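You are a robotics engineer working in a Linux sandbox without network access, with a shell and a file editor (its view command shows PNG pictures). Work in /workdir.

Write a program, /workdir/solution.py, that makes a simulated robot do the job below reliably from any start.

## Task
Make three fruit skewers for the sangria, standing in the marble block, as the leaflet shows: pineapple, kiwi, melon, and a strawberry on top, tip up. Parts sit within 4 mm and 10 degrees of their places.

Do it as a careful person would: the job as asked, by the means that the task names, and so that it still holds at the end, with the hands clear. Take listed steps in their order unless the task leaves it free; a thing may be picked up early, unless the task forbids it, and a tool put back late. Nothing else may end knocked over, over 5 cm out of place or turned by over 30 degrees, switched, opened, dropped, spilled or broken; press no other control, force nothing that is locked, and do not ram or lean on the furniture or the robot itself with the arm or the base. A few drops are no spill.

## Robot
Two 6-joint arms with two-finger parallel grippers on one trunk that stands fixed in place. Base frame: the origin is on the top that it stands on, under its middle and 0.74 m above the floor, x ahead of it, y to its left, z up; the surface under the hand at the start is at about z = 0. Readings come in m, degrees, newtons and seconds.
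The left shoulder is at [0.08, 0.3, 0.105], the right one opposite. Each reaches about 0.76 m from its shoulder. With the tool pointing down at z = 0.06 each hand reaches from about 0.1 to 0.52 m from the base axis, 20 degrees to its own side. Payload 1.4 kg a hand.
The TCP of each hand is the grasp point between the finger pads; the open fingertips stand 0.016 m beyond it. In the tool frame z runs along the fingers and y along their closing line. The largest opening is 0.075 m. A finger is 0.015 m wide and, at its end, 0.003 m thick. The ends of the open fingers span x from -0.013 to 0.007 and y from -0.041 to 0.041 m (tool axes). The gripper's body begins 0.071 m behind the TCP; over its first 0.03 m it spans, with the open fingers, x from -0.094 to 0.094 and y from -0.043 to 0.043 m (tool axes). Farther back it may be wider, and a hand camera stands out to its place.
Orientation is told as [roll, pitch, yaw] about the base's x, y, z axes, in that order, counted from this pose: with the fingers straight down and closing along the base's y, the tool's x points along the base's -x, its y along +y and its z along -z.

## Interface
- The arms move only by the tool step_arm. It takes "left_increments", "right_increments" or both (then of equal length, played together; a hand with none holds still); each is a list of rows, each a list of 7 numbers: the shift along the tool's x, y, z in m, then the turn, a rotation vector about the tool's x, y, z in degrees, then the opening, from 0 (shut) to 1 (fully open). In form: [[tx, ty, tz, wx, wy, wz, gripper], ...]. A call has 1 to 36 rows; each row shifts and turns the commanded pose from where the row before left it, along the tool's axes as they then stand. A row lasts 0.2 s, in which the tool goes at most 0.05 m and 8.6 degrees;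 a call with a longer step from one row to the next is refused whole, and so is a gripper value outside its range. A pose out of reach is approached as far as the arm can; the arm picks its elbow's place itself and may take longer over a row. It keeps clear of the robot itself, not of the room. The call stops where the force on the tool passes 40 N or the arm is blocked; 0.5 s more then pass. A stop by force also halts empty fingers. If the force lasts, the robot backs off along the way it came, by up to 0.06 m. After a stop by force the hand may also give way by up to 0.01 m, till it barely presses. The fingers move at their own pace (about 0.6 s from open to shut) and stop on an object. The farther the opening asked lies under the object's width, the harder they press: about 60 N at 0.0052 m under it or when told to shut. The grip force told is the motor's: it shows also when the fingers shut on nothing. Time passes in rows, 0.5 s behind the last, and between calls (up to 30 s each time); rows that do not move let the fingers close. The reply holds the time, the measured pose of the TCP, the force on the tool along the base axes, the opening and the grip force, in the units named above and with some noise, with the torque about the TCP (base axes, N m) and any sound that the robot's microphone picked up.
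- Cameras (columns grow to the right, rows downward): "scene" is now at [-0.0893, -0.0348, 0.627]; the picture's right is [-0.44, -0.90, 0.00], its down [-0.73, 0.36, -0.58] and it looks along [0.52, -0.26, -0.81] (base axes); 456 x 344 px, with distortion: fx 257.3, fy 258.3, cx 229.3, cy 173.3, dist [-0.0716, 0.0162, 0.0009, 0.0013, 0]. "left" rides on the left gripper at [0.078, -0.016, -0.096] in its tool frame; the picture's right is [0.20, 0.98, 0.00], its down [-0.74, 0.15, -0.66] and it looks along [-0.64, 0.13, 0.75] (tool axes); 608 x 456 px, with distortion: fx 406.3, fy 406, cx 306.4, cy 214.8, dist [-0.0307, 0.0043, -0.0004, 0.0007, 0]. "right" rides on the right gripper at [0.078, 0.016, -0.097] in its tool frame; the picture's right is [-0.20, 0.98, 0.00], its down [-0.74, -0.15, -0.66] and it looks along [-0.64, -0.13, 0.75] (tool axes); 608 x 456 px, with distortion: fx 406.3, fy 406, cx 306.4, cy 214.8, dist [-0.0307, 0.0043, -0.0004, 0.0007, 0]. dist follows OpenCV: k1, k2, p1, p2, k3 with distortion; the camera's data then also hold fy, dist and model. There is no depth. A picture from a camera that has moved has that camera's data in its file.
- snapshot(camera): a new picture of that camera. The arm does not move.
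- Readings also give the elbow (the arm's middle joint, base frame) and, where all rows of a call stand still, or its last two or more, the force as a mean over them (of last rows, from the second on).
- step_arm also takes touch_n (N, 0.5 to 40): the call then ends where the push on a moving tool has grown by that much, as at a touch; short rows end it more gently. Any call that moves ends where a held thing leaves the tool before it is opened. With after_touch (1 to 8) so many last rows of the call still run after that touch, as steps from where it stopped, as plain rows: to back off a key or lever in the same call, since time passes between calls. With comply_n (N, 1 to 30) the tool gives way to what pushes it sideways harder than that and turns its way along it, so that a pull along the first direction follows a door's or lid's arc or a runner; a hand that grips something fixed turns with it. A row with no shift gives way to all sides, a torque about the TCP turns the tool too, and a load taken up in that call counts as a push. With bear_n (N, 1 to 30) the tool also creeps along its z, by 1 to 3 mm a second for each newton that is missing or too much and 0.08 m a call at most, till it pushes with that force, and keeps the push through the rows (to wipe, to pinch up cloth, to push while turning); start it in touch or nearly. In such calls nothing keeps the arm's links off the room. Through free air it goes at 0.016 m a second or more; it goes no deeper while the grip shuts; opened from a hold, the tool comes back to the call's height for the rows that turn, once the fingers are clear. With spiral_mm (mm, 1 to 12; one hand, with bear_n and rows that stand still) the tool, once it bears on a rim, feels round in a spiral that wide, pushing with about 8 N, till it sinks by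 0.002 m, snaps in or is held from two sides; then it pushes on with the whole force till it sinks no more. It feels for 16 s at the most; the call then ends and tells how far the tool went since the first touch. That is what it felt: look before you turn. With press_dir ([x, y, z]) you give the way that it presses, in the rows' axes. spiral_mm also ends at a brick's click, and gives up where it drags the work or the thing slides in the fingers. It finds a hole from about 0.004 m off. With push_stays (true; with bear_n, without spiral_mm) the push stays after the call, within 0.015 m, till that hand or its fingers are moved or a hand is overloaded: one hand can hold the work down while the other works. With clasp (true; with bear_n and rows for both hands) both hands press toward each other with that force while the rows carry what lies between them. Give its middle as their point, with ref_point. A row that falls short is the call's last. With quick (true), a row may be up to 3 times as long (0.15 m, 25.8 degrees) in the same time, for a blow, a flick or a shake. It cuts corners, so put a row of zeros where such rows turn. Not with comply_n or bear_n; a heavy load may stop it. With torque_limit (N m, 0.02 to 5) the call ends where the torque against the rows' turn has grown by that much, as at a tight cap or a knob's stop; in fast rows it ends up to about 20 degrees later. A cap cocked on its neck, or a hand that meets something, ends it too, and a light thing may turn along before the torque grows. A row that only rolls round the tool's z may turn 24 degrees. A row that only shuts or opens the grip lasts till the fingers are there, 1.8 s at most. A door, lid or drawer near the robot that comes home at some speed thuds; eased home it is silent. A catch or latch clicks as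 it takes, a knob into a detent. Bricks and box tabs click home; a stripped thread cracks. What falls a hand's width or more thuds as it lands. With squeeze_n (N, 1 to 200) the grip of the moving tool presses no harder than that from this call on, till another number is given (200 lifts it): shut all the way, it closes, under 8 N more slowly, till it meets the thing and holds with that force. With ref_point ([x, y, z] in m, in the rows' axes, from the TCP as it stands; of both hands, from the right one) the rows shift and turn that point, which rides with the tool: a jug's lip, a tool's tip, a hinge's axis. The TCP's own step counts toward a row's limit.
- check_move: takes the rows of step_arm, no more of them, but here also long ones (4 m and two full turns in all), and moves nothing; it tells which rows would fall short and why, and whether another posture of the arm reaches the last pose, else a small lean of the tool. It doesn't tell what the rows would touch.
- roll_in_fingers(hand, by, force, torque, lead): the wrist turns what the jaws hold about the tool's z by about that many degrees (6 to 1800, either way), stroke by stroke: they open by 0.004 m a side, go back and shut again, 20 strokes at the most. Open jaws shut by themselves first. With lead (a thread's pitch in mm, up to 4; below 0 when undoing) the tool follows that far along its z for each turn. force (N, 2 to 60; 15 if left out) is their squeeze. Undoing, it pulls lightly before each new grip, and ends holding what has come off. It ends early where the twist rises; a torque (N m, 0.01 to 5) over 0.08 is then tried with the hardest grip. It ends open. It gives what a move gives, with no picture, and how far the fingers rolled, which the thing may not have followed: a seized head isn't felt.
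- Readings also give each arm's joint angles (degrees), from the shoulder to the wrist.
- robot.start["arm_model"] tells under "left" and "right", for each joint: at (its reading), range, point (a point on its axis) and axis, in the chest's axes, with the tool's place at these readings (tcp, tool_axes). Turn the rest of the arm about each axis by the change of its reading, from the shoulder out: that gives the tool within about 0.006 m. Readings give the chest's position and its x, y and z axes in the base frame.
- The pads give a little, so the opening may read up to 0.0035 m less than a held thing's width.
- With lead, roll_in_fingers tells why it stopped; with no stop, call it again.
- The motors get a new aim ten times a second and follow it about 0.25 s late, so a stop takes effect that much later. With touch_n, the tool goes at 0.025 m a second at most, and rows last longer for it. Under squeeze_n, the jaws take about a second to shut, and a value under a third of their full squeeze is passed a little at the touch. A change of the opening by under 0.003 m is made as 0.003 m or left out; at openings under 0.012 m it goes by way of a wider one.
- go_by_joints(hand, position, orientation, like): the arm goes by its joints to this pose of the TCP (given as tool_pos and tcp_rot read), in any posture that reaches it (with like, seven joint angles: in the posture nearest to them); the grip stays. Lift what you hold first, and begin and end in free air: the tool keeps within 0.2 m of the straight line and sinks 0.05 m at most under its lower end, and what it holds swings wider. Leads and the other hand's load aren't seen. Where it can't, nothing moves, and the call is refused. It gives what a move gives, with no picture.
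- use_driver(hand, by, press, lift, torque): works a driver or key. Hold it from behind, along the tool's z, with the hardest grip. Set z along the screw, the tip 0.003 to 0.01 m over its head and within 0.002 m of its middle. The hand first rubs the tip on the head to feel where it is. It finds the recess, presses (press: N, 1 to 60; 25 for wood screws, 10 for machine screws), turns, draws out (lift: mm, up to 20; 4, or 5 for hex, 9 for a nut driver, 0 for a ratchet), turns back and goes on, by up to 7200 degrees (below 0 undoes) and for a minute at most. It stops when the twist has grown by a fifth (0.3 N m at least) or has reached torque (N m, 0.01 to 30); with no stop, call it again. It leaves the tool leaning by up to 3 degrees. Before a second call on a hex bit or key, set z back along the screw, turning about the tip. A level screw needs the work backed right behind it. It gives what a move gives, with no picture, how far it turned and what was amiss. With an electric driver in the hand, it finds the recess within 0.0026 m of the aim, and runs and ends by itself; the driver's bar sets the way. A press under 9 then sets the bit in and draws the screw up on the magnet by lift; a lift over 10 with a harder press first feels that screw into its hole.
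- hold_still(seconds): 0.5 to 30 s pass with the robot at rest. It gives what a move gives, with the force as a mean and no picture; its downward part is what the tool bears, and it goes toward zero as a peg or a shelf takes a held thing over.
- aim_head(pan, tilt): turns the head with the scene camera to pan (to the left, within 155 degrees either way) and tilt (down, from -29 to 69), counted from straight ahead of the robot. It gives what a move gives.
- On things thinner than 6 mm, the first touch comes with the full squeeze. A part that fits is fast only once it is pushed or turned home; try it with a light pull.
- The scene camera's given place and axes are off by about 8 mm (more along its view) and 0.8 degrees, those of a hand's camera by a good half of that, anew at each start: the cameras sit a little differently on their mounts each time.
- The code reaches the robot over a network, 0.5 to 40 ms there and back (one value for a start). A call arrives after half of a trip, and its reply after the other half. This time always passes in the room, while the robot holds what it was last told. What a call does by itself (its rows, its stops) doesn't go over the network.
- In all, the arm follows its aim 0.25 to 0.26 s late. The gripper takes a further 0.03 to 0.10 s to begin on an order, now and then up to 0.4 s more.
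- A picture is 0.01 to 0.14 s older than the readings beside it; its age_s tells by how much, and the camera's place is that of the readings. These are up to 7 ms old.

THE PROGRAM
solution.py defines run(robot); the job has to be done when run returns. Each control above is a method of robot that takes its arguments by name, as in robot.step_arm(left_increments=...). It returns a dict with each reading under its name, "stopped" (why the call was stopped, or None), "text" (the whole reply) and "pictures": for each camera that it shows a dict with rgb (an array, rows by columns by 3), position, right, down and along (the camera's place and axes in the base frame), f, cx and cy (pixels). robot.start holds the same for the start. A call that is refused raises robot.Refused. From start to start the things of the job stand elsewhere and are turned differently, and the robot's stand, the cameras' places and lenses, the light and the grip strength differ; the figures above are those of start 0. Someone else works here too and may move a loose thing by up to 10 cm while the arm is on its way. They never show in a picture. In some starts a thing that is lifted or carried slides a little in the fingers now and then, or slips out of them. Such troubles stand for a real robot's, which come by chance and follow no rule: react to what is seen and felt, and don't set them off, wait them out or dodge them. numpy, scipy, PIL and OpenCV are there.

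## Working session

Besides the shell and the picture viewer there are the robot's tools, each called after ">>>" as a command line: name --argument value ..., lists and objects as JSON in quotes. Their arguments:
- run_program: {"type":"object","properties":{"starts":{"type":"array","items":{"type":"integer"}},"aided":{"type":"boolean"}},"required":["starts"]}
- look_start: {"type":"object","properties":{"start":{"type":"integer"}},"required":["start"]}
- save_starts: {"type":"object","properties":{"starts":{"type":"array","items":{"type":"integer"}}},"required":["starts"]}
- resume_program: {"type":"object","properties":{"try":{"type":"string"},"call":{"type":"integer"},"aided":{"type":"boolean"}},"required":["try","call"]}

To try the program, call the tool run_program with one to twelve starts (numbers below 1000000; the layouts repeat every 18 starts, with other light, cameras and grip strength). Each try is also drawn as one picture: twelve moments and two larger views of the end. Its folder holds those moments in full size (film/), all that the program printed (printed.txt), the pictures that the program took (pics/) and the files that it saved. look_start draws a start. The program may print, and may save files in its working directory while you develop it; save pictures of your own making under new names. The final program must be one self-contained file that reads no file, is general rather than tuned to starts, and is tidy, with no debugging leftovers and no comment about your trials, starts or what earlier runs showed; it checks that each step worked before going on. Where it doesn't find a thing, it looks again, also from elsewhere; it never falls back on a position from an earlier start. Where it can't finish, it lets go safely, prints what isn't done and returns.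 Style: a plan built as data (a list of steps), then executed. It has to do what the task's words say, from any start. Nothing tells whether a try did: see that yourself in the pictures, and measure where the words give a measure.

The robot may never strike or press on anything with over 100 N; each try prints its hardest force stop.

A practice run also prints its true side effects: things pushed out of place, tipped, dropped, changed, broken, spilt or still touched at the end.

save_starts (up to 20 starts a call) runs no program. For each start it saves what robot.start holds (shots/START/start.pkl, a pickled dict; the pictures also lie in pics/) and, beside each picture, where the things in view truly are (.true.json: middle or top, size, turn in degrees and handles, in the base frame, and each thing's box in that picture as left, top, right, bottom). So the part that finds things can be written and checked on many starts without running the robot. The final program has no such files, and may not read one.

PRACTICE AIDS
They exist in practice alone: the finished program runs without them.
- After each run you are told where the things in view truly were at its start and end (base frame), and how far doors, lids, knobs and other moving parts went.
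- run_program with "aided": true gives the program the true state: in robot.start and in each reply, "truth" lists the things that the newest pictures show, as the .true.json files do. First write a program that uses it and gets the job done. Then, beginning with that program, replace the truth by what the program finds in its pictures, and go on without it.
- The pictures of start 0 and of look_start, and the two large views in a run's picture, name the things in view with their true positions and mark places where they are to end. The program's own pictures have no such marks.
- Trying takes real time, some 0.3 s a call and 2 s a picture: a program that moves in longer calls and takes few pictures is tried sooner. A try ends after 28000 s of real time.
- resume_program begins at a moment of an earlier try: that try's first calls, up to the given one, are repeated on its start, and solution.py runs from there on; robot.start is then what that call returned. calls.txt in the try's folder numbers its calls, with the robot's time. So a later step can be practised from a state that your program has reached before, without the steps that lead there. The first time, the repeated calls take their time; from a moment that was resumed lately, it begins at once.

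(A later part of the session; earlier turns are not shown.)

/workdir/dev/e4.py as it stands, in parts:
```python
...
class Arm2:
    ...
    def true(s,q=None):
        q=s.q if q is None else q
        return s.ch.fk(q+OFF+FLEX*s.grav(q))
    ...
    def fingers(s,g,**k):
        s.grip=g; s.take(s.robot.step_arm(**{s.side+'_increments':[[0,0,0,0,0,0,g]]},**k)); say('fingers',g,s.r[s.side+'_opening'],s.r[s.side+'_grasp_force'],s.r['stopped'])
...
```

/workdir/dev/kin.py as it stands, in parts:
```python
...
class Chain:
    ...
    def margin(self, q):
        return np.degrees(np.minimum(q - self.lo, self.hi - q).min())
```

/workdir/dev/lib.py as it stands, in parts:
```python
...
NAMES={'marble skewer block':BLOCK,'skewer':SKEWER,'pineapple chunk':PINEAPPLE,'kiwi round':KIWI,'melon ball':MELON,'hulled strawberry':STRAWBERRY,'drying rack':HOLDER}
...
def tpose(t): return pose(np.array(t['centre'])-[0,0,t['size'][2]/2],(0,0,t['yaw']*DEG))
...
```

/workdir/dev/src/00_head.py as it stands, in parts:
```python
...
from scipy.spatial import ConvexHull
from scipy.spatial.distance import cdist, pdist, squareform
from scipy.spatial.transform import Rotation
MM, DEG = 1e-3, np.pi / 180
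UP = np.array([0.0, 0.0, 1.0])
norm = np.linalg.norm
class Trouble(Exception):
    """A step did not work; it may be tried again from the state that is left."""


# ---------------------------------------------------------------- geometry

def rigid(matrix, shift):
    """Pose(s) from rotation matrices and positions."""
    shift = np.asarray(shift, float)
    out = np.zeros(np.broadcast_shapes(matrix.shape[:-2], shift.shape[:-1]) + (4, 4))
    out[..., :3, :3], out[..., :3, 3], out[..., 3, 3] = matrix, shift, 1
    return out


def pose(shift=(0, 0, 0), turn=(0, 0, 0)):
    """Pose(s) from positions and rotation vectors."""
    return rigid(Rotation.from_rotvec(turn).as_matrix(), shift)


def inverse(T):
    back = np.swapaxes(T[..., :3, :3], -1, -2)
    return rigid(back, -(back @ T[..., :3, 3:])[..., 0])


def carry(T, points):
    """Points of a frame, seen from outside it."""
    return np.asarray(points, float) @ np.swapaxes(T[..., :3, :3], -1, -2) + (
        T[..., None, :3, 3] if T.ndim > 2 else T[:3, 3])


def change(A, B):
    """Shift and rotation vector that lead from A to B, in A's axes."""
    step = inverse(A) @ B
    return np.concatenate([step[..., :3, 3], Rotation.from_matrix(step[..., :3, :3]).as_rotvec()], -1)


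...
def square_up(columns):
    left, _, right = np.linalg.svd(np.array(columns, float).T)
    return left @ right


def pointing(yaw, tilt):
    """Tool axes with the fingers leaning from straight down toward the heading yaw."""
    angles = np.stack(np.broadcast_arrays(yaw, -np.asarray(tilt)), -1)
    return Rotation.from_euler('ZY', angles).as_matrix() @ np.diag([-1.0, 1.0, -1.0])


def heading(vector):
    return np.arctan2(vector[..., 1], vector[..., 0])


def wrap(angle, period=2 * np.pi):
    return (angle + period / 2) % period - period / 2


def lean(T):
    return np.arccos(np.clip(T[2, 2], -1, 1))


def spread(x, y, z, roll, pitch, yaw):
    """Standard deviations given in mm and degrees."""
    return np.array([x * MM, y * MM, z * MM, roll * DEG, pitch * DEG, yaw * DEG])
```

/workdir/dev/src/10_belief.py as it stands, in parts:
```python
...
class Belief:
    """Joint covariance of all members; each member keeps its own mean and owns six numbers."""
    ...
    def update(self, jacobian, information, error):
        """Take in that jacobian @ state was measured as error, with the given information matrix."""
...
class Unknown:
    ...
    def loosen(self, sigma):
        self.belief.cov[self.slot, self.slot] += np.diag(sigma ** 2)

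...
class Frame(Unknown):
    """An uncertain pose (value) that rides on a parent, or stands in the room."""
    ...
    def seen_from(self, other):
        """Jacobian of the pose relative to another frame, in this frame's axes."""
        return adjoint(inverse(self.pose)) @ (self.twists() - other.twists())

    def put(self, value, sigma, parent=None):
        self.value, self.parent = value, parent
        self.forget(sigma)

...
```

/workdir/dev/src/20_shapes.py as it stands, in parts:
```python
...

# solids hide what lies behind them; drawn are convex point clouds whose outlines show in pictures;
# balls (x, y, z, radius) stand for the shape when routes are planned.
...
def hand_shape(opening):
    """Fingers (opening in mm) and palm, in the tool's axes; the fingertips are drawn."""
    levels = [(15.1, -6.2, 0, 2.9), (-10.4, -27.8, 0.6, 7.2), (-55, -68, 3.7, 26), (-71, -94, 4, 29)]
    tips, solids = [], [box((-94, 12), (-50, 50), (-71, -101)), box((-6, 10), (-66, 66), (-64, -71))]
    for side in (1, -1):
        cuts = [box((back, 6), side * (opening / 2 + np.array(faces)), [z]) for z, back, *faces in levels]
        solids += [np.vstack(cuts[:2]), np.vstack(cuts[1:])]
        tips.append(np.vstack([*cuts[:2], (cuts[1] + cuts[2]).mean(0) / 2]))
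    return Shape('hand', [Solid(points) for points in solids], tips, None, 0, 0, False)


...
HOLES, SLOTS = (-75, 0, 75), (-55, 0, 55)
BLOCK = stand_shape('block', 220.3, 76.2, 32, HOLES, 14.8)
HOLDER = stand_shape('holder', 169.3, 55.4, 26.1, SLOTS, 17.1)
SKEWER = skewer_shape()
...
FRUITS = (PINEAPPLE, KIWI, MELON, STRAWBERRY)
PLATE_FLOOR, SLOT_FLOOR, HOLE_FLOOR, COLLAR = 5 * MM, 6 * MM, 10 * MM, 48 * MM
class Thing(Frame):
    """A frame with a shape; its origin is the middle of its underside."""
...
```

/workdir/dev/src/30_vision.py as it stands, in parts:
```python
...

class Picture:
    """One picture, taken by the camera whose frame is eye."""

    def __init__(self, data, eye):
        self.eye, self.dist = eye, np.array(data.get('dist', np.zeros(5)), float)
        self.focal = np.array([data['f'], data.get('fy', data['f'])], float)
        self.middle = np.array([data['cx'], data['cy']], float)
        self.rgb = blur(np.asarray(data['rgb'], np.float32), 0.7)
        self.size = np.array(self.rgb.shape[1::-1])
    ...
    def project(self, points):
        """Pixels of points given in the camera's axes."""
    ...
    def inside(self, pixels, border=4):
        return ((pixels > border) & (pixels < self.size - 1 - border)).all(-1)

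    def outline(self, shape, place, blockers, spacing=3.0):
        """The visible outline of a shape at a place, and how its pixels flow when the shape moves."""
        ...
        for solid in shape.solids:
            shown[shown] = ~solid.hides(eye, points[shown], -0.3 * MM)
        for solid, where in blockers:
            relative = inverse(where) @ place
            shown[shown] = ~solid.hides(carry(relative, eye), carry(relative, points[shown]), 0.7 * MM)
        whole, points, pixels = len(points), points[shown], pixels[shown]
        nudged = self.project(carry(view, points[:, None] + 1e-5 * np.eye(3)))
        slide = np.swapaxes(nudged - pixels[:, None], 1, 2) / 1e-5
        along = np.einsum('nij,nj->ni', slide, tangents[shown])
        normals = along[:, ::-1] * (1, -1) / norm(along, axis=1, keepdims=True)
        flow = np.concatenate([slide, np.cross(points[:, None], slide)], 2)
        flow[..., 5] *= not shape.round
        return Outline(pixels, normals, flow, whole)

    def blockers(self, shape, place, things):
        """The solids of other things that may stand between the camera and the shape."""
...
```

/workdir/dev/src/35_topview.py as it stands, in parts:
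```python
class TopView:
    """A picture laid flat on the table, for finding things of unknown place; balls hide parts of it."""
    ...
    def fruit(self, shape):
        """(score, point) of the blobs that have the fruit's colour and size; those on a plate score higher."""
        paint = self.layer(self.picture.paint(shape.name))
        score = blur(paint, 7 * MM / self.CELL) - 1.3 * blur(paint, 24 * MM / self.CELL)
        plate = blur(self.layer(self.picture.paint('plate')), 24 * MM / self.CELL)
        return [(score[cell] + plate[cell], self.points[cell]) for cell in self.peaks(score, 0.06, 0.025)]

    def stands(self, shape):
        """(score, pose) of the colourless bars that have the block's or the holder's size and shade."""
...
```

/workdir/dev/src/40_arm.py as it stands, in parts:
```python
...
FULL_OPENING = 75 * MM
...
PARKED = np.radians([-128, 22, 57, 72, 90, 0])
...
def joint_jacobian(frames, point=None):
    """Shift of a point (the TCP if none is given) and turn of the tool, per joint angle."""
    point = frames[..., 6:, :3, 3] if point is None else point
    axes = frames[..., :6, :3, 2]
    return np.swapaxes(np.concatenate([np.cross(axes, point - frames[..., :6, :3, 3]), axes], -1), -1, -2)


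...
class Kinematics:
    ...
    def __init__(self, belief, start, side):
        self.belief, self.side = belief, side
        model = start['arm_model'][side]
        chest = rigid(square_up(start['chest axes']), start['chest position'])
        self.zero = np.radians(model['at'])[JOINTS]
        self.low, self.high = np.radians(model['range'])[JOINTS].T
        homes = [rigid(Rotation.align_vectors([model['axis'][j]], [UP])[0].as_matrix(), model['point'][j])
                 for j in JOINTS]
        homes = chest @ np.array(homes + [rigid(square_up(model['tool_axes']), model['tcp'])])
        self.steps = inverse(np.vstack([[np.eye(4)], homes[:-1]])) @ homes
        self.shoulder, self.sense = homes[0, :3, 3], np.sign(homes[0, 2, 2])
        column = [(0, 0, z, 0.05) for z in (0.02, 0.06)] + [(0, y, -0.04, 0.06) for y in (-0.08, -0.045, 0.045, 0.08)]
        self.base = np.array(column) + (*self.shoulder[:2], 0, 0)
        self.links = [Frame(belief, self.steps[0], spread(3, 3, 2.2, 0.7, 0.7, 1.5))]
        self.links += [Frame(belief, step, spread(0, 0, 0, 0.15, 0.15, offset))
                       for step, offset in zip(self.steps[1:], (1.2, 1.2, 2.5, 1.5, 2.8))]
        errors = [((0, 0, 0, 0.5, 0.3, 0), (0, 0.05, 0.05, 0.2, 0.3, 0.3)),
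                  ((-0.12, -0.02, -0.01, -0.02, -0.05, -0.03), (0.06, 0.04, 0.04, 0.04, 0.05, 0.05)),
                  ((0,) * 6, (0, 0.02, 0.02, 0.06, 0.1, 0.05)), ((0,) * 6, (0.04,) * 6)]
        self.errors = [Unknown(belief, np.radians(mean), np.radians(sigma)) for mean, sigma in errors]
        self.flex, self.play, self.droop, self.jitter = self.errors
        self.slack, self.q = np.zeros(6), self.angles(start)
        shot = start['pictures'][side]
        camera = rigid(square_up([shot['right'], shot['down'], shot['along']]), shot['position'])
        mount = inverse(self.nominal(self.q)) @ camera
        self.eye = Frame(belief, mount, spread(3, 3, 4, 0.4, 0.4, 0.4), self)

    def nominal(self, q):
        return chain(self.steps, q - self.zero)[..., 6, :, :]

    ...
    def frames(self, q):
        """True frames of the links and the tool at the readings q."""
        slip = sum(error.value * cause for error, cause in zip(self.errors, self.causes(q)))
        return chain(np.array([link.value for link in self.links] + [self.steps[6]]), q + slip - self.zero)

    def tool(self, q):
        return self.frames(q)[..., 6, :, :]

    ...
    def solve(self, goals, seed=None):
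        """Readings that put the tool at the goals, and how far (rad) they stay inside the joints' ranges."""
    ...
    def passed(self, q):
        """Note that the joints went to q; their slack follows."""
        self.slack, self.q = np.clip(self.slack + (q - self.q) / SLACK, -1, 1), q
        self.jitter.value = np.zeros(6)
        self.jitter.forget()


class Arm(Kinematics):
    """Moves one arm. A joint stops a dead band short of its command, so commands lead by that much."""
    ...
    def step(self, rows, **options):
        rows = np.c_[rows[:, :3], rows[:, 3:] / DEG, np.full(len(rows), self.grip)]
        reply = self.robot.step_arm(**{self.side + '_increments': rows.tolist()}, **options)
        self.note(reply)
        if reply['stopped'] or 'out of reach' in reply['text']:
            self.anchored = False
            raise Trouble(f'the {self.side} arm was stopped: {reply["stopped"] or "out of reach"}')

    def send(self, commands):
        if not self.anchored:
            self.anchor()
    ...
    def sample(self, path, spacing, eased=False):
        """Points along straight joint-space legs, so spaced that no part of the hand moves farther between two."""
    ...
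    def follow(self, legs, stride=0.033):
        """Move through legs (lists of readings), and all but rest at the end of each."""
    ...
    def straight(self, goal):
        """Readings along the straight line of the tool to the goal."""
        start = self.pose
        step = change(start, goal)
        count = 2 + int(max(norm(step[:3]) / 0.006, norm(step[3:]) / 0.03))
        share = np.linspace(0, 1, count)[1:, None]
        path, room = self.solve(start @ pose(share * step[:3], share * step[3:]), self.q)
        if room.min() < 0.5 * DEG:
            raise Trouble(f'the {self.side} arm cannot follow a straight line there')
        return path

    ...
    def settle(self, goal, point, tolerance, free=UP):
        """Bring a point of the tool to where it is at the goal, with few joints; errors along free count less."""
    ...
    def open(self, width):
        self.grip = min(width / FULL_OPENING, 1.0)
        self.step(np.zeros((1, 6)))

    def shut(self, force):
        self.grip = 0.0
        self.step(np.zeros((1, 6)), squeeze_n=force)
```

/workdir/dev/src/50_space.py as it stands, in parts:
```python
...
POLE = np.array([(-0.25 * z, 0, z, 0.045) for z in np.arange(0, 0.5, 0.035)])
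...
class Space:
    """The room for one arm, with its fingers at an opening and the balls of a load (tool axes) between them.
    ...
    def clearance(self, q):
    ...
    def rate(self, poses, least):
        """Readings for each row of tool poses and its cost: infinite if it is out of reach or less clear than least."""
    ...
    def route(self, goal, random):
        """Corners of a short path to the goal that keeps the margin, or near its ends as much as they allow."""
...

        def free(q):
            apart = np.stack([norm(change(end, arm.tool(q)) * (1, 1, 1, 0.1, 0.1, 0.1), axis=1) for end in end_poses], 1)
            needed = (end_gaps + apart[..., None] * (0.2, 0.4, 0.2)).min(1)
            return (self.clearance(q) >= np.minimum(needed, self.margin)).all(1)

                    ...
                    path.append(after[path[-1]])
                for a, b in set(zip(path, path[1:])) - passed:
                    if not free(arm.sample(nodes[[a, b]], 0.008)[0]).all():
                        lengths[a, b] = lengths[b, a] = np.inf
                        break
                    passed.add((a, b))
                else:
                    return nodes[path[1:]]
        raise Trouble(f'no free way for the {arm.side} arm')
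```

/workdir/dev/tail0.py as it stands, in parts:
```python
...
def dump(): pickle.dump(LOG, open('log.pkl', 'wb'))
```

```bash
cd /workdir; cat > dev/src/60_scene.py <<'E'


# ---------------------------------------------------------------- the scene

ON_TABLE, IN_SLOT = spread(12, 12, 0.2, 0.05, 0.05, 4), spread(1.5, 1.5, 0.7, 4.5, 4.5, 0)
ON_PLATE, IN_HAND = spread(8, 8, 0.8, 0.7, 0.7, 15), spread(3, 1, 3, 5, 7, 5)
IN_HOLE, ON_SKEWER = spread(0.5, 0.5, 0.7, 1.5, 1.5, 0), spread(1.2, 1.2, 1.5, 3, 3, 12)
LEAST_SHARE = {'hand': 0.6, 'block': 0.7, 'holder': 0.5, 'skewer': 0.55}
CALIBRATION_VIEWS = [(0, 10, 0.36), (45, 20, 0.3), (80, 0, 0.28), (0, 35, 0.27), (-45, 25, 0.3), (-80, 5, 0.28)]


class Scene:
    """What is known of the things on the table, and the moves that serve to look at them."""

    def __init__(self, robot):
        self.robot, self.belief, self.random = robot, Belief(), np.random.default_rng(1)
        self.arms = [Arm(robot, self.belief, side) for side in ('right', 'left')]
        self.head = Frame(self.belief, np.eye(4), np.zeros(6))
        self.head_eye = Frame(self.belief, np.eye(4), spread(6, 6, 9, 0.7, 0.7, 0.7), self.head)
        self.outlooks = cycle([(0, 0), (30, 0), (-30, 0), (0, 12), (60, 0), (-55, 8)])
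        self.block = self.holder = None
        self.loose, self.stacks, self.hints, self.wall = [], [[] for _ in HOLES], [], 1.0

    def things(self):
        return [thing for thing in [self.block, self.holder, *self.loose, *sum(self.stacks, [])] if thing]

    def spare(self, shape):
        return [thing for thing in self.loose if thing.shape is shape]

    # ---- moving

    def space(self, arm, opening=None, load=None, without=()):
        """The room for an arm as it is, or as it would be with another opening or load (shape, place in the tool)."""
        other = self.arms[arm is self.arms[0]]
        obstacles = np.vstack([POLE, other.base] + [thing.balls for thing in self.things() if thing not in without])
        if not load and arm.load and arm.load not in without:
            load = arm.load.shape, arm.load.value
        balls = np.c_[carry(load[1], load[0].balls[:, :3]), load[0].balls[:, 3]] if load else np.zeros((0, 4))
        return Space(arm, obstacles, self.wall, opening or arm.opening, balls)

    def go(self, arm, q):
        """Take a free way to the readings q; the other arm gets out of the way first."""
        if q is not PARKED:
            self.park(self.arms[arm is self.arms[0]])
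        arm.follow([[corner] for corner in self.space(arm).route(q, self.random)])

    def park(self, arm):
        if abs(arm.q - PARKED).max() > 5 * DEG:
            self.go(arm, PARKED)

    def go_best(self, arm, goals, costs):
        """Go to the cheapest of the goals to which there is a way, and tell which that was."""
        for index in np.argsort(costs)[:4]:
            if np.isfinite(costs[index]):
                try:
                    self.go(arm, goals[index])
                    return index
                except NoWay:
                    continue
        raise NoWay(f'the {arm.side} arm cannot get there')

    def draw_back(self, arm):
        """Lift the hand a little and pull it toward its shoulder, away from whatever it may be near."""
        goal = arm.pose
        outward = (goal[:3, 3] - arm.shoulder) * (1, 1, 0)
        goal[:3, 3] -= outward * max(0, 1 - 0.25 / norm(outward))
        goal[2, 3] = 0.15
        arm.follow([arm.straight(goal)])

    def view(self, arm, point, yaw=0.0, tilt=20 * DEG, distance=0.28):
        """Point the hand's camera at a point, as nearly from the wished side as there is room for."""
        grid = np.array(list(product(np.arange(-90, 91, 22.5) * DEG, np.arange(-15, 56, 10) * DEG, (0, 0.04, 0.09, 0.15))))
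        turns, lens = pointing(heading(point - arm.shoulder) + grid[:, 0], grid[:, 1]), arm.eye.value[:3, 3]
        ray = (0.06 if arm.load else 0.035) * UP - lens
        aims = lens + (distance + grid[:, 2:]) * ray / norm(ray)
        space = self.space(arm)
        q, costs = space.rate(rigid(turns, point - np.einsum('nij,nj->ni', turns, aims))[:, None], space.margin[0])
        self.go_best(arm, q[:, 0], 0.5 * costs + (((grid - (yaw, tilt, 0)) / (0.5, 0.3, 0.07)) ** 2).sum(1))

    # ---- looking

    def measure(self, picture, thing, doubting=True):
        """Find a thing in a picture and learn from it; doubting allows that it has shifted. None if it is out of sight."""
        others = [other for arm in self.arms for other in (arm.hand, arm.load) if other] + self.things()
        others.remove(thing)
        jacobian = thing.seen_from(picture.eye)
        for doubt in [np.zeros(6), 0.3 * thing.sigma, thing.sigma][:3 if doubting else 1]:
            cov = jacobian @ self.belief.cov @ jacobian.T + np.diag(doubt ** 2)
            floor = np.diag(np.repeat([0.2 * MM, 0.2 * MM / max(thing.shape.height, thing.shape.width)], 3) ** 2)
            fit = picture.fit(thing.shape, thing.pose, 2 * (cov + floor), others, self.random)
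            if fit is None:
                return None
            information, error = fit.information
            information = np.linalg.solve(np.eye(6) + information @ floor, information)
            surprise = error @ np.linalg.solve(np.eye(6) + information @ cov, information @ error)
            self.trace(thing, fit, surprise, doubt)
            if fit.share > LEAST_SHARE.get(thing.shape.name, 0.65) and fit.paint > 0.25 and surprise < 22:
                thing.loosen(doubt)
                self.belief.update(jacobian, information, error)
                return True
        return False

    def trace(self, *_):
        pass

    def snapshot(self, camera, eye):
        data = self.robot.snapshot(camera=camera)['pictures'][camera]
        if eye is self.head_eye:
            self.head.value = camera_pose(data)
        return Picture(data, eye)

    def look(self, arm, *wanted):
        """Take a picture with a hand's camera and measure what it shows; tells which wanted things it does not."""
        picture = self.picture = self.snapshot(arm.side, arm.eye)
        if not arm.calibrated:
            self.measure(picture, arm.hand, False)
        order = dict.fromkeys([thing for thing in (arm.load, self.block) if thing] + list(wanted))
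        found = {thing: self.measure(picture, thing, thing in wanted) for thing in order}
        back = inverse(arm.eye.pose)
        middles = {thing: carry(back, thing.point(thing.shape.height / 2)) for thing in self.things()}
        shown = [thing for thing, at in middles.items() if thing not in found and picture.inside(picture.project(at))]
        for thing in sorted(shown, key=lambda thing: norm(middles[thing]))[:4]:
            self.measure(picture, thing, False)
        return [thing for thing in wanted if not found[thing]]

    def see(self, arm, *wanted):
        missing = self.look(arm, *wanted)
        if missing:
            raise Unseen(missing[0])

    def inspect(self, arm, wanted, point, yaw=0.0, tilt=20 * DEG, distance=0.28):
        """See things round a point; if need be, from other sides too."""
        for aside in (0, 35, -35):
            self.view(arm, point, yaw + aside * DEG, tilt, distance)
            wanted = self.look(arm, *wanted)
            if not wanted:
                return
        raise Unseen(wanted[0])

    def calibrate(self, arm):
        """Learn an arm's errors from views of the block."""
        for yaw, tilt, distance in [] if arm.calibrated else CALIBRATION_VIEWS:
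            self.inspect(arm, [self.block], self.block.point(BLOCK.height), yaw * DEG, tilt * DEG, distance)
        arm.calibrated = True

    def nearest_arm(self, point):
        return min(self.arms, key=lambda arm: max(norm((point - arm.shoulder)[:2]), 0.45) - 0.08 * arm.calibrated
                   + 0.01 * norm(point - arm.shoulder))

    # ---- finding

    def locate(self, picture, shape, known):
        """The block or the holder as the head's camera shows it, or None."""
        robot = np.vstack([POLE] + [arm.balls for arm in self.arms])
        best, found = 1.35, None
        for score, guess in TopView(picture, 0.7 * shape.height, robot).stands(shape)[:4]:
            fit = picture.fit(shape, guess, np.diag(spread(10, 10, 3, 1, 1, 5) ** 2), [], self.random)
            apart = norm(guess[:2, 3] - self.block.pose[:2, 3]) if shape is HOLDER else 0
            worth = score + fit.share - 1.5 * max(0, apart - 0.3) if fit else 0
            if worth > best:
                best, found = worth, fit.pose
        if found is None:
            return None
        before = heading(known.pose[:3, 0]) if known else 0
        place = pose(found[:3, 3] * (1, 1, 0), (before + wrap(heading(found[:3, 0]) - before, np.pi)) * UP)
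        if not known:
            known = Thing(self.belief, shape, place, ON_TABLE)
        elif norm(change(known.pose, place) / ON_TABLE.clip(0.01)) > 1:
            known.put(place, ON_TABLE)
        return known

    def survey(self):
        """Find the block and the holder with the head's camera, and note what looks like fruit."""
        for arm in self.arms:
            self.park(arm)
        block = holder = None
        for _ in range(6):
            pan, tilt = np.add(self.robot.start['head pan, tilt'], next(self.outlooks)).tolist()
            self.robot.aim_head(pan=pan, tilt=min(tilt, 68))
            picture = self.snapshot('scene', self.head_eye)
            top = TopView(picture, 0.02)
            self.hints += [(score, shape, point) for shape in FRUITS for score, point in top.fruit(shape)]
            block = block or self.locate(picture, BLOCK, self.block)
            self.block = block or self.block
            holder = holder or block and self.locate(picture, HOLDER, self.holder)
            self.holder = holder or self.holder
            if block and holder:
                self.wall = max(thing.pose[0, 3] for thing in self.things()) + 0.03
                return
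        raise Trouble(f'the {"holder" if block else "block"} is nowhere to be seen')

    def discover(self, picture):
        """Take up the fruit that a picture shows and that is not known yet."""
        top = TopView(picture, 0.018)
        for shape in FRUITS:
            for _, point in top.fruit(shape):
                known = [thing.pose[:3, 3] for thing in self.loose]
                if norm(point - picture.eye.pose[:3, 3]) > 0.45 or known and cdist([point], known).min() < 0.03:
                    continue
                guesses = [pose((*point[:2], PLATE_FLOOR), yaw * DEG * UP) for yaw in ([0] if shape.round else [0, 30, 60])]
                fits = [picture.fit(shape, guess, np.diag(ON_PLATE ** 2), self.things(), self.random) for guess in guesses]
                fit = max(filter(None, fits), key=lambda fit: fit.share, default=None)
                if fit and fit.share > 0.75 and fit.paint > 0.35 and fit.edges > 25:
                    place = pose((*fit.pose[:2, 3], PLATE_FLOOR), heading(fit.pose[:3, 0]) * UP)
                    self.loose.append(Thing(self.belief, shape, place, ON_PLATE))
                    if not self.measure(picture, self.loose[-1]):
                        self.loose.pop()
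        self.wall = max(thing.pose[0, 3] for thing in self.things()) + 0.03

    def gather(self, shape, count):
        """Look wherever a fruit of this kind may be, until so many loose ones are known."""
        for _ in range(10):
            known = [thing.pose[:3, 3] for thing in self.things()]
            self.hints = [hint for hint in self.hints if cdist([hint[2]], known).min() > 0.04 and hint[2][0] < self.wall + 0.12]
            if len(self.spare(shape)) >= count:
                return
            hints = [(score + 0.5 * (kind is shape), *point) for score, kind, point in self.hints if kind is shape or score > 0.6]
            if not hints:
                self.survey()
                continue
            point = np.array(max(hints)[1:])
            self.hints = [hint for hint in self.hints if norm(hint[2] - point) > 0.04]
            arm = self.nearest_arm(point)
            self.calibrate(arm)
            try:
                self.view(arm, point, distance=0.3)
            except NoWay:
                continue
            self.look(arm)
            self.discover(self.picture)
E
cat > dev/src/70_job.py <<'E'


# ---------------------------------------------------------------- the job

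# The pad point (tool axes) meets the thing's axis at this height; tilts are the tool's lean from that axis.
Grasp = namedtuple('Grasp', 'pad height tilts best_tilt squeeze')
FRUIT_GRASP = Grasp(np.array([0, 0, 10 * MM]), 11 * MM, np.arange(12, 49, 6) * DEG, 27 * DEG, 3.5)
SKEWER_GRASP = Grasp(np.array([-3 * MM, 0, 8 * MM]), 94 * MM, np.arange(8, 39, 5) * DEG, 12 * DEG, 20)
HOVER, CLOSE, ENGAGED = 10 * MM, 4 * MM, -8 * MM
YAWS = np.arange(-90, 91, 15) * DEG


def grasp_of(shape):
    return SKEWER_GRASP if shape is SKEWER else FRUIT_GRASP


def hand_on(shape, yaw, tilt):
    """Pose(s) of the tool in the frame of the thing that it holds."""
    grasp = grasp_of(shape)
    return rigid(pointing(yaw, tilt), grasp.height * UP) @ pose(-grasp.pad)


def approach(shape, tool):
    """Where the tool starts from to take a thing: level for a skewer, else along the fingers."""
    return pose(-0.05 * tool[..., :3, 2] * (1, 1, 0) / norm(tool[..., :2, 2], axis=-1, keepdims=True)) @ tool \
        if shape is SKEWER else tool @ pose(-0.075 * UP)


def lifted(shape, tool):
    return pose((0.032 if shape is SKEWER else 0.045) * UP) @ tool


def opening_for(shape):
    return shape.width + (0.03 if shape is SKEWER else 0.022)


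class Job(Scene):
    """The skills. Each one checks its result, and can be begun again from where a failure left things."""

    def seat(self, shape, hole):
        """Where a part goes: what carries it, the axis in that frame, and the heights of the rim and of its place."""
        if shape is SKEWER:
            return self.block, pose((HOLES[hole] * MM, 0, 0)), BLOCK.height, HOLE_FLOOR
        skewer, *beneath = self.stacks[hole]
        return skewer, np.eye(4), SKEWER.height, COLLAR + sum(fruit.shape.height for fruit in beneath)

    def turns(self, arm, shape, frame, facing=0.0):
        """Turns about a frame's axis that are worth trying for a part held with the tool facing that way."""
        natural = heading((frame[:3, 3] - arm.shoulder) @ frame[:3, :3]) - facing
        return natural + YAWS if shape.round else natural - wrap(natural, np.pi / 2) + np.array([-90, 0, 90]) * DEG

    def pickups(self, arm, thing):
        """Yaws, and the readings and costs (tilts by yaws) of taking a thing up."""
        shape, place = thing.shape, thing.pose
        yaws, tilts = self.turns(arm, shape, place), grasp_of(shape).tilts
        tools = place @ hand_on(shape, *np.reshape(np.meshgrid(yaws, tilts), (2, -1)))
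        poses = np.stack([approach(shape, tools), lifted(shape, tools), tools], 1)
        q, costs = self.space(arm, opening_for(shape), without=[thing]).rate(poses, 7 * MM)
        return yaws, q[:, 0], costs.reshape(len(tilts), -1)

    def deliveries(self, arm, shape, hole, grips):
        """Yaws, and the readings and costs (grips by yaws) of bringing a part, held by each grip, to its seat."""
        base, axis, rim, place = self.seat(shape, hole)
        frame = base.pose @ axis
        yaws = self.turns(arm, shape, frame, heading(grips[0, :3, 2]))
        heights = rim + np.array([HOVER + 12 * MM, HOVER, place - rim if shape is SKEWER else 2 * ENGAGED])
        poses = frame @ pose(heights[:, None] * UP) @ pose(turn=yaws[:, None] * UP)[:, None] @ grips[:, None, None]
        space = self.space(arm, shape.width + 0.014, without=[arm.load])
        q, costs = space.rate(poses.reshape(-1, 3, 4, 4), 7 * MM)
        return yaws, q[:, 1], costs.reshape(len(grips), -1)

    def choose(self, shape, hole):
        """The arm, part and tilt for this hole that leave the most for the holes still to come."""
        things, grasp = self.spare(shape), grasp_of(shape)
        level = len(self.stacks[hole])
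        holes = [hole] + [other for other, stack in enumerate(self.stacks) if other != hole and len(stack) == level]
        costs = []
        for arm in self.arms:
            up = np.array([self.pickups(arm, thing)[2].min(1) for thing in things])
            down = np.array([self.deliveries(arm, shape, other, hand_on(shape, 0, grasp.tilts))[2].min(1) for other in holes])
            bother = 2 * (not arm.calibrated) + 0.3 * (abs(arm.q - PARKED).max() < 5 * DEG)
            costs.append(up + down[:, None] + ((grasp.tilts - grasp.best_tilt) / (14 * DEG)) ** 2 + bother)
        costs = np.array(costs)
        table = costs.min((0, 3)).clip(max=100)
        table[0] = 1.1 * table[0] - 200
        pick = linear_sum_assignment(table)[1][0]
        side, tilt = np.unravel_index(costs[:, 0, pick].argmin(), costs[:, 0, pick].shape)
        if np.isinf(costs[side, 0, pick, tilt]):
            raise Trouble(f'no {shape.name} can be brought there')
        return self.arms[side], things[pick], tilt

    def take(self, arm, thing, tilt):
        """Pick a thing up with one of its grasp's tilts."""
        shape, grasp = thing.shape, grasp_of(thing.shape)
        arm.open(opening_for(shape))
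        yaws, q, costs = self.pickups(arm, thing)
        grip = hand_on(shape, yaws[self.go_best(arm, q.reshape(*costs.shape, 6)[tilt], costs[tilt])], grasp.tilts[tilt])
        for _ in range(3):
            self.see(arm, thing)
            start = approach(shape, thing.pose @ grip)
            if norm(change(arm.pose, start)[:3]) < 6 * MM:
                break
            arm.follow([arm.straight(start)])
        path = arm.straight(thing.pose @ grip)
        if self.space(arm, without=[thing]).clearance(path)[:, 0].min() < 3 * MM:
            raise Trouble(f'something stands too near the {shape.name}')
        arm.follow([path], 0.012)
        arm.settle(thing.pose @ grip, grasp.pad, 1.0 * MM, arm.pose[:3, 1])
        arm.open(shape.width + 6 * MM)
        arm.shut(grasp.squeeze)
        if not max(shape.width - 7 * MM, 1.5 * MM) < arm.opening < shape.width + 4 * MM:
            arm.open(opening_for(shape))
            arm.follow([arm.straight(start)], 0.012)
            raise Trouble(f'the fingers missed the {shape.name}')
        self.loose.remove(thing)
        arm.hold(thing, grasp.height, IN_HAND)
        arm.follow([arm.straight(lifted(shape, arm.pose))], 0.012)

    def join(self, arm, hole):
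        """Put the part in the hand into its hole or onto its skewer, and let go."""
        part, shape = arm.load, arm.load.shape
        base, axis, rim, place = self.seat(shape, hole)
        grip = inverse(part.value)
        yaws, q, costs = self.deliveries(arm, shape, hole, grip[None])
        facing = heading(arm.tool(q[costs.argmin()])[:3, 2]) - heading(carry(base.pose @ axis, 0 * UP) - arm.shoulder)
        self.inspect(arm, [part, self.block, base], carry(base.pose @ axis, 0.04 * UP), wrap(facing), lean(grip @ pointing_down))
        yaws, q, costs = self.deliveries(arm, shape, hole, inverse(part.value)[None])
        spin = pose(turn=yaws[self.go_best(arm, q, costs[0])] * UP)

        def tool_at(height):
            return base.pose @ axis @ pose(height * UP) @ spin @ inverse(part.value)

        def offset():
            return (inverse(base.pose @ axis) @ part.pose)[:3, 3] - rim * UP

        self.see(arm, part, base)
        for _ in range(5):
            arm.settle(tool_at(rim + CLOSE), part.value[:3, 3], 0.4 * MM)
            self.see(arm, part, base)
            if norm(offset()[:2]) < 0.9 * MM and abs(offset()[2] - CLOSE) < 2.5 * MM:
                break
        else:
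            raise Trouble(f'the {shape.name} does not come to rest over its place')
        above = arm.pose
        try:
            arm.follow([arm.straight(tool_at(rim + ENGAGED))], 0.004)
            self.see(arm, part, base)
            if offset()[2] > ENGAGED / 2 or norm(offset()[:2]) > 3 * MM:
                raise Trouble(f'the {shape.name} did not go on')
        except Trouble:
            arm.follow([arm.straight(pose(HOVER * UP) @ above)], 0.008)
            raise
        heights = np.linspace(rim + offset()[2], place + MM, 16)[1:]
        poses = np.array([tool_at(height) for height in heights])[:, None]
        fits = np.isfinite(self.space(arm, shape.width + 0.014, without=[part]).rate(poses, 8 * MM)[1]).cumprod().sum()
        if fits:
            arm.follow([arm.straight(poses[fits - 1, 0])], 0.008)
        arm.open(shape.width + 0.014)
        part.put(axis @ pose(place * UP) @ spin, IN_HOLE if shape is SKEWER else ON_SKEWER, base)
        self.stacks[hole].append(part)
        arm.load = None
        arm.follow([arm.straight(approach(SKEWER, arm.pose) if shape is SKEWER else tool_at_retreat(arm))], 0.015)

    # ---- steps

    def prepare(self):
        """Get the arms out of the way, find everything and learn the errors of the arm that is nearest."""
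        for arm in self.arms:
            if not arm.anchored and abs(arm.q - PARKED).max() > 5 * DEG:
                self.draw_back(arm)
                self.park(arm)
        self.survey()
        if not self.spare(SKEWER):
            self.loose += [Thing(self.belief, SKEWER, pose((x * MM, 0, SLOT_FLOOR)), IN_SLOT, self.holder) for x in SLOTS]
        arm = self.nearest_arm(self.block.point(0))
        self.calibrate(arm)
        self.inspect(arm, [self.holder, *self.spare(SKEWER)], self.holder.point(0.05), distance=0.32)
        for shape in FRUITS:
            self.gather(shape, len(HOLES))
        self.order = sorted(range(len(HOLES)), key=lambda hole: -norm(carry(self.block.pose, (HOLES[hole] * MM, 0, 0)) - arm.shoulder))

    def add(self, shape, rank):
        """Add a part to the skewer of this rank, counted from the far end of the block."""
        hole = self.order[rank]
        level = (SKEWER, *FRUITS).index(shape)
        if len(self.stacks[hole]) < level:
            raise Blocked('what belongs beneath it is missing')
        arm = next((arm for arm in self.arms if arm.load), None)
        if len(self.stacks[hole]) == level:
            if not arm:
                if shape is not SKEWER:
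                    self.gather(shape, 1)
                if not self.spare(shape):
                    raise Trouble(f'no {shape.name} is to be found')
                arm, thing, tilt = self.choose(shape, hole)
                self.calibrate(arm)
                self.take(arm, thing, tilt)
            self.join(arm, hole)
        part = self.stacks[hole][level]
        arm = arm or self.nearest_arm(part.point(0))
        facing = wrap(heading(arm.pose[:3, 2]) - heading(part.point(0) - arm.shoulder))
        self.inspect(arm, [self.block, self.stacks[hole][0], part], part.point(0.03 * (shape is SKEWER)), facing, 25 * DEG, 0.26)

    def finish(self):
        for arm in self.arms:
            self.park(arm)

    def recover(self, trouble):
        """Bring what is known up to date after a failure."""
        for arm in self.arms:
            if arm.load and arm.opening < arm.held_opening / 2:
                self.hints.append((1, arm.load.shape, arm.load.point(0) * (1, 1, 0)))
                arm.load = None
        thing = getattr(trouble, 'thing', None)
        if thing in self.loose and thing.shape is not SKEWER:
            self.loose.remove(thing)
            self.hints.append((1, thing.shape, thing.point(0)))
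        elif thing:
            self.survey()


pointing_down = rigid(pointing(0, 0), (0, 0, 0))


def tool_at_retreat(arm):
    return arm.pose @ pose(-0.05 * UP)


Step = namedtuple('Step', 'text skill arguments')
PLAN = ([Step('finding the block, the skewers and the fruit', Job.prepare, ())]
        + [Step(f'{shape.name} {rank + 1}', Job.add, (shape, rank)) for shape in (SKEWER, *FRUITS) for rank in range(3)]
        + [Step('taking the hands away', Job.finish, ())])
ATTEMPTS = 5


def run(robot):
    job, undone = Job(robot), []
    for step in PLAN:
        trouble = None
        for _ in range(ATTEMPTS):
            try:
                if trouble:
                    job.recover(trouble)
                step.skill(job, *step.arguments)
                break
            except Trouble as error:
                trouble = error
                print(f'{step.text}: {trouble}')
        else:
            undone.append(step.text)
            break
    print('Not done: ' + ', '.join(undone) if undone else 'All three skewers are made.')
E
python3 - <<'E'
p='/workdir/dev/src/00_head.py'; s=open(p).read()
s=s.replace('''that is left."""

''','''that is left."""


class NoWay(Trouble):
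    """An arm cannot get to a pose."""


class Blocked(Trouble):
    """A step cannot be begun."""


class Unseen(Trouble):
    """A thing is not where it was thought to be."""

    def __init__(self, thing):
        super().__init__(f'the {thing.shape.name} is not where it was thought to be')
        self.thing = thing

''')
open(p,'w').write(s)
p='/workdir/dev/src/50_space.py'; s=open(p).read()
s=s.replace("raise Trouble(f'no free","raise NoWay(f'no free"); open(p,'w').write(s)
p='/workdir/dev/src/20_shapes.py'; s=open(p).read()
s=s.replace("None, 0, 0, False)","None, 0.05, 0, False)"); open(p,'w').write(s)
p='/workdir/dev/src/30_vision.py'; s=open(p).read()
s=s.replace('''class Picture:''','''def camera_pose(data):
    return rigid(square_up([data['right'], data['down'], data['along']]), data['position'])


class Picture:'''); open(p,'w').write(s)
p='/workdir/dev/src/40_arm.py'; s=open(p).read()
s=s.replace('''        shot = start['pictures'][side]
        camera = rigid(square_up([shot['right'], shot['down'], shot['along']]), shot['position'])
        mount = inverse(self.nominal(self.q)) @ camera
''','''        mount = inverse(self.nominal(self.q)) @ camera_pose(start['pictures'][side])
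''')
s=s.replace("raise Trouble(f'the {self.side} arm cannot follow","raise NoWay(f'the {self.side} arm cannot follow")
s=s.replace('''{reply["stopped"] or "out of reach"}')
''','''{reply["stopped"] or "out of reach"}')
        if self.load and self.grip == 0 and self.opening < self.held_opening / 2:
            raise Trouble(f'the {self.load.shape.name} slipped out of the fingers')
''')
s+='''
    def hold(self, thing, height, sigma):
        """Note that the fingers have shut on a thing; they centre the point at this height of its axis."""
        place = inverse(self.hand.pose) @ thing.pose
        place[1, 3] -= carry(place, height * UP)[1]
        thing.put(place, sigma, self.hand)
        self.load, self.held_opening = thing, self.opening
'''
open(p,'w').write(s)
E
cat > dev/mock.py <<'E'
exec(open('/workdir/dev/lib.py').read())
import json
class Mock:
    Refused=ValueError
    def __init__(s,n):
        s.start=pickle.load(open(f'/workdir/shots/{n}/start.pkl','rb')); T={}
        for f in glob.glob(f'/workdir/shots/{n}/pics/*.true.json'):
            for t in json.load(open(f))['things']: T[(t['name'],tuple(t['centre']))]=t
        s.truth=list(T.values()); s.calls=s.pics=s.rows=0
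def mstep(self,rows,**k):
    r=self.robot; r.calls+=1; r.rows+=len(rows)
    if self.grip==0: self.opening=self.want-1.2*MM
    else: self.opening=self.grip*FULL_OPENING
    self.hand.shape=hand_shape(round(self.opening/MM,1))
def msend(self,commands):
    self.anchored=True; self.robot.calls+=1+len(commands)//36; self.robot.rows+=len(commands)
def mturn(self,t): self.robot.calls+=1; self.passed(self.q+t)
Arm.step=mstep; Arm.send=msend; Arm.turn_joints=mturn
def msurvey(self):
    for a in self.arms: self.park(a)
    if self.block: return
    T=self.robot.truth
    self.block=Thing(self.belief,BLOCK,tpose([t for t in T if NAMES.get(t['name']) is BLOCK][0]),ON_TABLE)
    c=np.array(sorted([t['centre'] for t in T if t['name']=='skewer'],key=lambda c:c[1]))
    self.holder=Thing(self.belief,HOLDER,pose(c[1]*(1,1,0),heading(c[2]-c[0])*UP),ON_TABLE)
    self.all=[(NAMES[t['name']],tpose(t)) for t in T if NAMES.get(t['name']) in FRUITS] if 0 else [(NAMES[t['name']],tpose(t)) for t in T if any(NAMES.get(t['name']) is f for f in FRUITS)]
    for sh in FRUITS:   # hidden ones: put a stand-in on a free grid place of the nearest plate
        while sum(a is sh for a,_ in self.all)<3:
            P=np.array([p[:3,3] for _,p in self.all]); D=cdist(P,P); cand=[P[a]+P[b]-P[c] for a in range(len(P)) for b in range(len(P)) for c in range(len(P)) if max(D[a,c],D[b,c])<.09 and .09<D[a,b]<.12]
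            cand=[c for c in cand if cdist([c],P).min()>.05]; self.all.append((sh,pose(cand[0])))
    self.hints=[(1,sh,p[:3,3]) for sh,p in self.all]; self.wall=max(t.pose[0,3] for t in self.things())+.03
def mlook(self,arm,*w):
    self.robot.pics+=1; self.picture=arm; d=arm.robot.start['pictures'][arm.side]; pic=Picture.__new__(Picture); pic.eye=arm.eye; pic.dist=np.array(d['dist']); pic.focal=np.array([d['f']]*2); pic.middle=np.array([d['cx'],d['cy']]); pic.size=np.array([608,456])
    others=[o for a in self.arms for o in(a.hand,a.load) if o]+self.things()
    for t in w:
        o=pic.outline(t.shape,t.pose,pic.blockers(t.shape,t.pose,[x for x in others if x is not t]))
        if len(o.pixels)<30: print('   little seen',t.shape.name,len(o.pixels))
    return []
def mdisc(self,arm):
    for sh,p in self.all[:]:
        v=carry(inverse(arm.eye.pose),p[:3,3])
        if abs(v[0]/v[2])<.7 and abs(v[1]/v[2])<.5 and norm(v)<.45: self.loose.append(Thing(self.belief,sh,p,ON_PLATE)); self.all=[x for x in self.all if x[1] is not p]
    self.wall=max(t.pose[0,3] for t in self.things())+.03
Job.survey=msurvey; Job.look=mlook; Job.discover=mdisc
_take=Job.take; _open=Arm.open; V='-v' in sys.argv; NOTE=[]
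def mtake(self,arm,thing,tilt):
    arm.want=thing.shape.width; NOTE.append('%s%s%d'%(arm.side[0].upper(),thing.shape.name[:2],round(grasp_of(thing.shape).tilts[tilt]/DEG))); _take(self,arm,thing,tilt)
def mopen(self,w):
    if self.load: NOTE[-1]+='/%d'%(self.load.pose[2,3]/MM)
    _open(self,w)
Job.take=mtake; Arm.open=mopen
if __name__=='__main__':
  for n in [int(a) for a in sys.argv[1:] if a.isdigit()]:
    r=Mock(n); t0=time.time(); NOTE.clear(); run(r); print(n,'calls',r.calls,'pics',r.pics,'rows',r.rows,'%.0fs'%(time.time()-t0),' '.join(NOTE),flush=True)
E
python3 dev/mock.py 0 2>&1 | tail -30
```

```text
Traceback (most recent call last):
  File "/workdir/dev/mock.py", line 54, in <module>
    r=Mock(n); t0=time.time(); NOTE.clear(); run(r); print(n,'calls',r.calls,'pics',r.pics,'rows',r.rows,'%.0fs'%(time.time()-t0),' '.join(NOTE),flush=True)
                                             ~~~^^^
  File "/workdir/dev/src/70_job.py", line 244, in run
    step.skill(job, *step.arguments)
    ~~~~~~~~~~^^^^^^^^^^^^^^^^^^^^^^
  File "/workdir/dev/src/70_job.py", line 176, in prepare
    self.calibrate(arm)
    ~~~~~~~~~~~~~~^^^^^
  File "/workdir/dev/src/60_scene.py", line 143, in calibrate
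    self.inspect(arm, [self.block], self.block.point(BLOCK.height), yaw * DEG, tilt * DEG, distance)
    ~~~~~~~~~~~~^^^^^^^^^^^^^^^^^^^^^^^^^^^^^^^^^^^^^^^^^^^^^^^^^^^^^^^^^^^^^^^^^^^^^^^^^^^^^^^^^^^^
  File "/workdir/dev/src/60_scene.py", line 134, in inspect
    self.view(arm, point, yaw + aside * DEG, tilt, distance)
    ~~~~~~~~~^^^^^^^^^^^^^^^^^^^^^^^^^^^^^^^^^^^^^^^^^^^^^^^
  File "/workdir/dev/src/60_scene.py", line 77, in view
    q, costs = space.rate(rigid(turns, point - np.einsum('nij,nj->ni', turns, aims))[:, None], space.margin[0])
               ~~~~~~~~~~^^^^^^^^^^^^^^^^^^^^^^^^^^^^^^^^^^^^^^^^^^^^^^^^^^^^^^^^^^^^^^^^^^^^^^^^^^^^^^^^^^^^^^
  File "/workdir/dev/src/50_space.py", line 41, in rate
    q, room = self.arm.solve(poses)
              ~~~~~~~~~~~~~~^^^^^^^
  File "/workdir/dev/src/40_arm.py", line 132, in solve
    error = gap(frames[..., 6, :, :], goals) * weight
            ~~~^^^^^^^^^^^^^^^^^^^^^^^^^^^^^
  File "/workdir/dev/src/40_arm.py", line 36, in gap
    turn = Rotation.from_matrix(goal[..., :3, :3] @ np.swapaxes(T[..., :3, :3], -1, -2)).as_rotvec()
           ~~~~~~~~~~~~~~~~~~~~^^^^^^^^^^^^^^^^^^^^^^^^^^^^^^^^^^^^^^^^^^^^^^^^^^^^^^^^^
  File "scipy/spatial/transform/_rotation.pyx", line 1128, in scipy.spatial.transform._rotation.Rotation.from_matrix
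ValueError: Expected `matrix` to have shape (3, 3) or (N, 3, 3), got (288, 1, 3, 3)
```

```bash
cd /workdir; python3 - <<'E'
p='/workdir/dev/src/00_head.py'; s=open(p).read()
s=s.replace('''def change(A, B):''','''def rotation_vector(R):
    axis = (R - np.swapaxes(R, -1, -2))[..., (2, 0, 1), (1, 2, 0)] + 1e-14
    sine = norm(axis, axis=-1, keepdims=True)
    return axis / sine * np.arctan2(sine, np.trace(R, axis1=-2, axis2=-1)[..., None] - 1)


def change(A, B):''')
s=s.replace("Rotation.from_matrix(step[..., :3, :3]).as_rotvec()","rotation_vector(step[..., :3, :3])")
s=s.replace("def pose(shift=(0, 0, 0), turn=(0, 0, 0)):","def pose(shift=(0, 0, 0), turn=(0.0, 0.0, 0.0)):")
open(p,'w').write(s)
p='/workdir/dev/src/40_arm.py'; s=open(p).read()
s=s.replace("Rotation.from_matrix(goal[..., :3, :3] @ np.swapaxes(T[..., :3, :3], -1, -2)).as_rotvec()","rotation_vector(goal[..., :3, :3] @ np.swapaxes(T[..., :3, :3], -1, -2))")
open(p,'w').write(s)
E
python3 dev/mock.py 0 2>&1 | tail -30
```

```text
skewer 3: the right arm cannot get there
skewer 3: the right arm cannot get there
skewer 3: the right arm cannot get there
skewer 3: the right arm cannot get there
skewer 3: the right arm cannot get there
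Not done: skewer 3
0 calls 46 pics 21 rows 371 225s Rsk13/11 Rsk18/11 Rsk8 Rsk8 Rsk8 Rsk8 Rsk8
```

```bash
cd /workdir; cat > dev/m1.py <<'E'
__name__='x'
exec(open('/workdir/dev/mock.py').read())
_route=Space.route
def route(self,goal,random):
    t0=time.time()
    try: r=_route(self,goal,random); print('route',len(r),'%.1fs'%(time.time()-t0)); return r
    except NoWay:
        e=np.array([self.arm.q,goal]); print('FAIL',np.degrees(e),self.clearance(e)/MM,self.arm.tool(e)[:,:3,3],'%.1fs'%(time.time()-t0)); pickle.dump((self,goal),open('/tmp/f.pkl','wb')) if 0 else 0; raise SystemExit
Space.route=route
import cProfile,pstats
pr=cProfile.Profile(); pr.enable()
try: run(Mock(int(sys.argv[1])))
except SystemExit: pass
pr.disable(); pstats.Stats(pr).sort_stats('tottime').print_stats(10)
E
python3 dev/m1.py 0 2>&1 | cut -c1-170 | tail -60
```

```text
route 1 0.0s
route 1 0.0s
route 1 0.0s
route 2 0.1s
route 1 0.0s
route 2 0.2s
route 1 0.0s
route 1 0.0s
route 1 0.0s
route 1 0.0s
route 1 0.0s
route 2 0.6s
route 1 0.0s
route 1 0.0s
route 1 0.0s
route 2 6.7s
route 1 0.0s
route 1 0.0s
route 1 0.0s
FAIL [[ 17.94 -26.98 123.8   64.03 106.83  40.2 ]
 [  4.98  16.12  89.23  66.48  90.05   0.03]] [[ 66.36 110.13  68.76]
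 [ 15.26  86.72 100.98]] [[ 0.25 -0.26  0.13]
 [ 0.39 -0.27  0.11]] 10.9s
         2365024 function calls (2363105 primitive calls) in 21.750 seconds

   Ordered by: internal time
   List reduced from 568 to 10 due to restriction <10>

   ncalls  tottime  percall  cumtime  percall filename:lineno(function)
    88425    2.868    0.000    2.868    0.000 {method 'reduce' of 'numpy.ufunc' objects}
     1911    2.187    0.001    8.151    0.004 /workdir/dev/src/50_space.py:24(clearance)
    15712    1.540    0.000    1.733    0.000 /workdir/dev/src/40_arm.py:13(chain)
     3850    1.123    0.000    1.123    0.000 {built-in method scipy.spatial._distance_pybind.cdist_euclidean}
       20    1.118    0.056   18.598    0.930 /workdir/dev/src/50_space.py:50(route)
     1271    0.731    0.001    0.731    0.001 {method 'compress' of 'numpy.ndarray' objects}
    19606    0.713    0.000    2.596    0.000 /workdir/dev/src/20_shapes.py:14(distance)
```

```bash
cd /workdir; python3 - <<'E'
p='/workdir/dev/src/50_space.py'; s=open(p).read()
i=s.index("        def free(q):")
s=s[:i]+'''        def free_part(a, b):
            """How far the straight way from a to b is free, and whether that is all of it."""
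            q = arm.sample([a, b], 0.008)[0]
            tools = arm.tool(q)
            apart = np.stack([norm(change(end, tools) * (1, 1, 1, 0.1, 0.1, 0.1), axis=1) for end in end_poses], 1)
            needed = np.minimum((end_gaps + apart[..., None] * (0.15, 0.4, 0.15)).min(1), self.margin)
            count = (self.clearance(q) >= needed).all(1).cumprod().sum()
            return q[:count], count == len(q)

        def shortened(path):
            if len(path) == 1:
                return []
            skip = next(k for k in range(len(path) - 1, 0, -1) if k == 1 or free_part(path[0], path[k])[1])
            return [path[skip]] + shortened(path[skip:])

        trees = [[[end]] for end in ends]
        for attempt in range(500):
            side = attempt % 2
            branch = trees[side][random.integers(len(trees[side]))]
            if attempt:
                shift = random.normal((0, 0, 1, 0, 0, 0), (0.5, 0.5, 0.4, 1.5, 1.5, 3)) * random.uniform(0.03, 0.1)
                rows = joint_jacobian(arm.frames(branch[-1]))
                target = branch[-1] + np.linalg.solve(rows.T @ rows + 1e-3 * np.eye(6), rows.T @ shift)
                steps = free_part(branch[-1], target.clip(arm.low + 2 * DEG, arm.high - 2 * DEG))[0]
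                if len(steps) < 3:
                    continue
                branch = branch + [steps[-1]]
                trees[side].append(branch)
            others = trees[1 - side]
            for other in [others[-1], min(others, key=lambda other: norm(other[-1] - branch[-1]))][:len(others)]:
                if free_part(branch[-1], other[-1])[1]:
                    return shortened((branch + other[::-1])[::1 - 2 * side])
        raise NoWay(f'no free way for the {arm.side} arm')
'''
open(p,'w').write(s)
E
sed -i '/csgraph/d; s/import cdist, pdist, squareform/import cdist/' dev/src/00_head.py
python3 dev/m1.py 0 2>&1 | cut -c1-170 | grep -v 'route 1 ' | tr '\n' ';' | sed 's/;route//g; s/;/\n/g' | tail -40
```

```text
route 2 0.0s 2 0.0s 2 0.6s 2 0.2s
FAIL [[ 17.94 -26.98 123.8   64.03 106.83  40.2 ]
 [  4.98  16.12  89.23  66.48  90.05   0.03]] [[ 66.36 110.13  68.76]
 [ 15.26  86.72 100.98]] [[ 0.25 -0.26  0.13]
 [ 0.39 -0.27  0.11]] 4.6s
         1260943 function calls (1260386 primitive calls) in 8.785 seconds

   Ordered by: internal time
   List reduced from 471 to 10 due to restriction <10>

   ncalls  tottime  percall  cumtime  percall filename:lineno(function)
    49624    1.486    0.000    1.486    0.000 {method 'reduce' of 'numpy.ufunc' objects}
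     9289    1.168    0.000    1.302    0.000 /workdir/dev/src/40_arm.py:13(chain)
     1133    1.004    0.001    4.681    0.004 /workdir/dev/src/50_space.py:24(clearance)
     2294    0.763    0.000    0.763    0.000 {built-in method scipy.spatial._distance_pybind.cdist_euclidean}
     9462    0.430    0.000    0.470    0.000 /workdir/dev/src/00_head.py:67(carry)
    11826    0.373    0.000    1.325    0.000 /workdir/dev/src/20_shapes.py:14(distance)
     4086    0.356    0.000    1.275    0.000 /workdir/dev/src/40_arm.py:87(causes)
       58    0.216    0.004    1.992    0.034 /workdir/dev/src/40_arm.py:124(solve)
     4324    0.167    0.000    0.290    0.000 /workdir/dev/src/00_head.py:73(rotation_vector)
```

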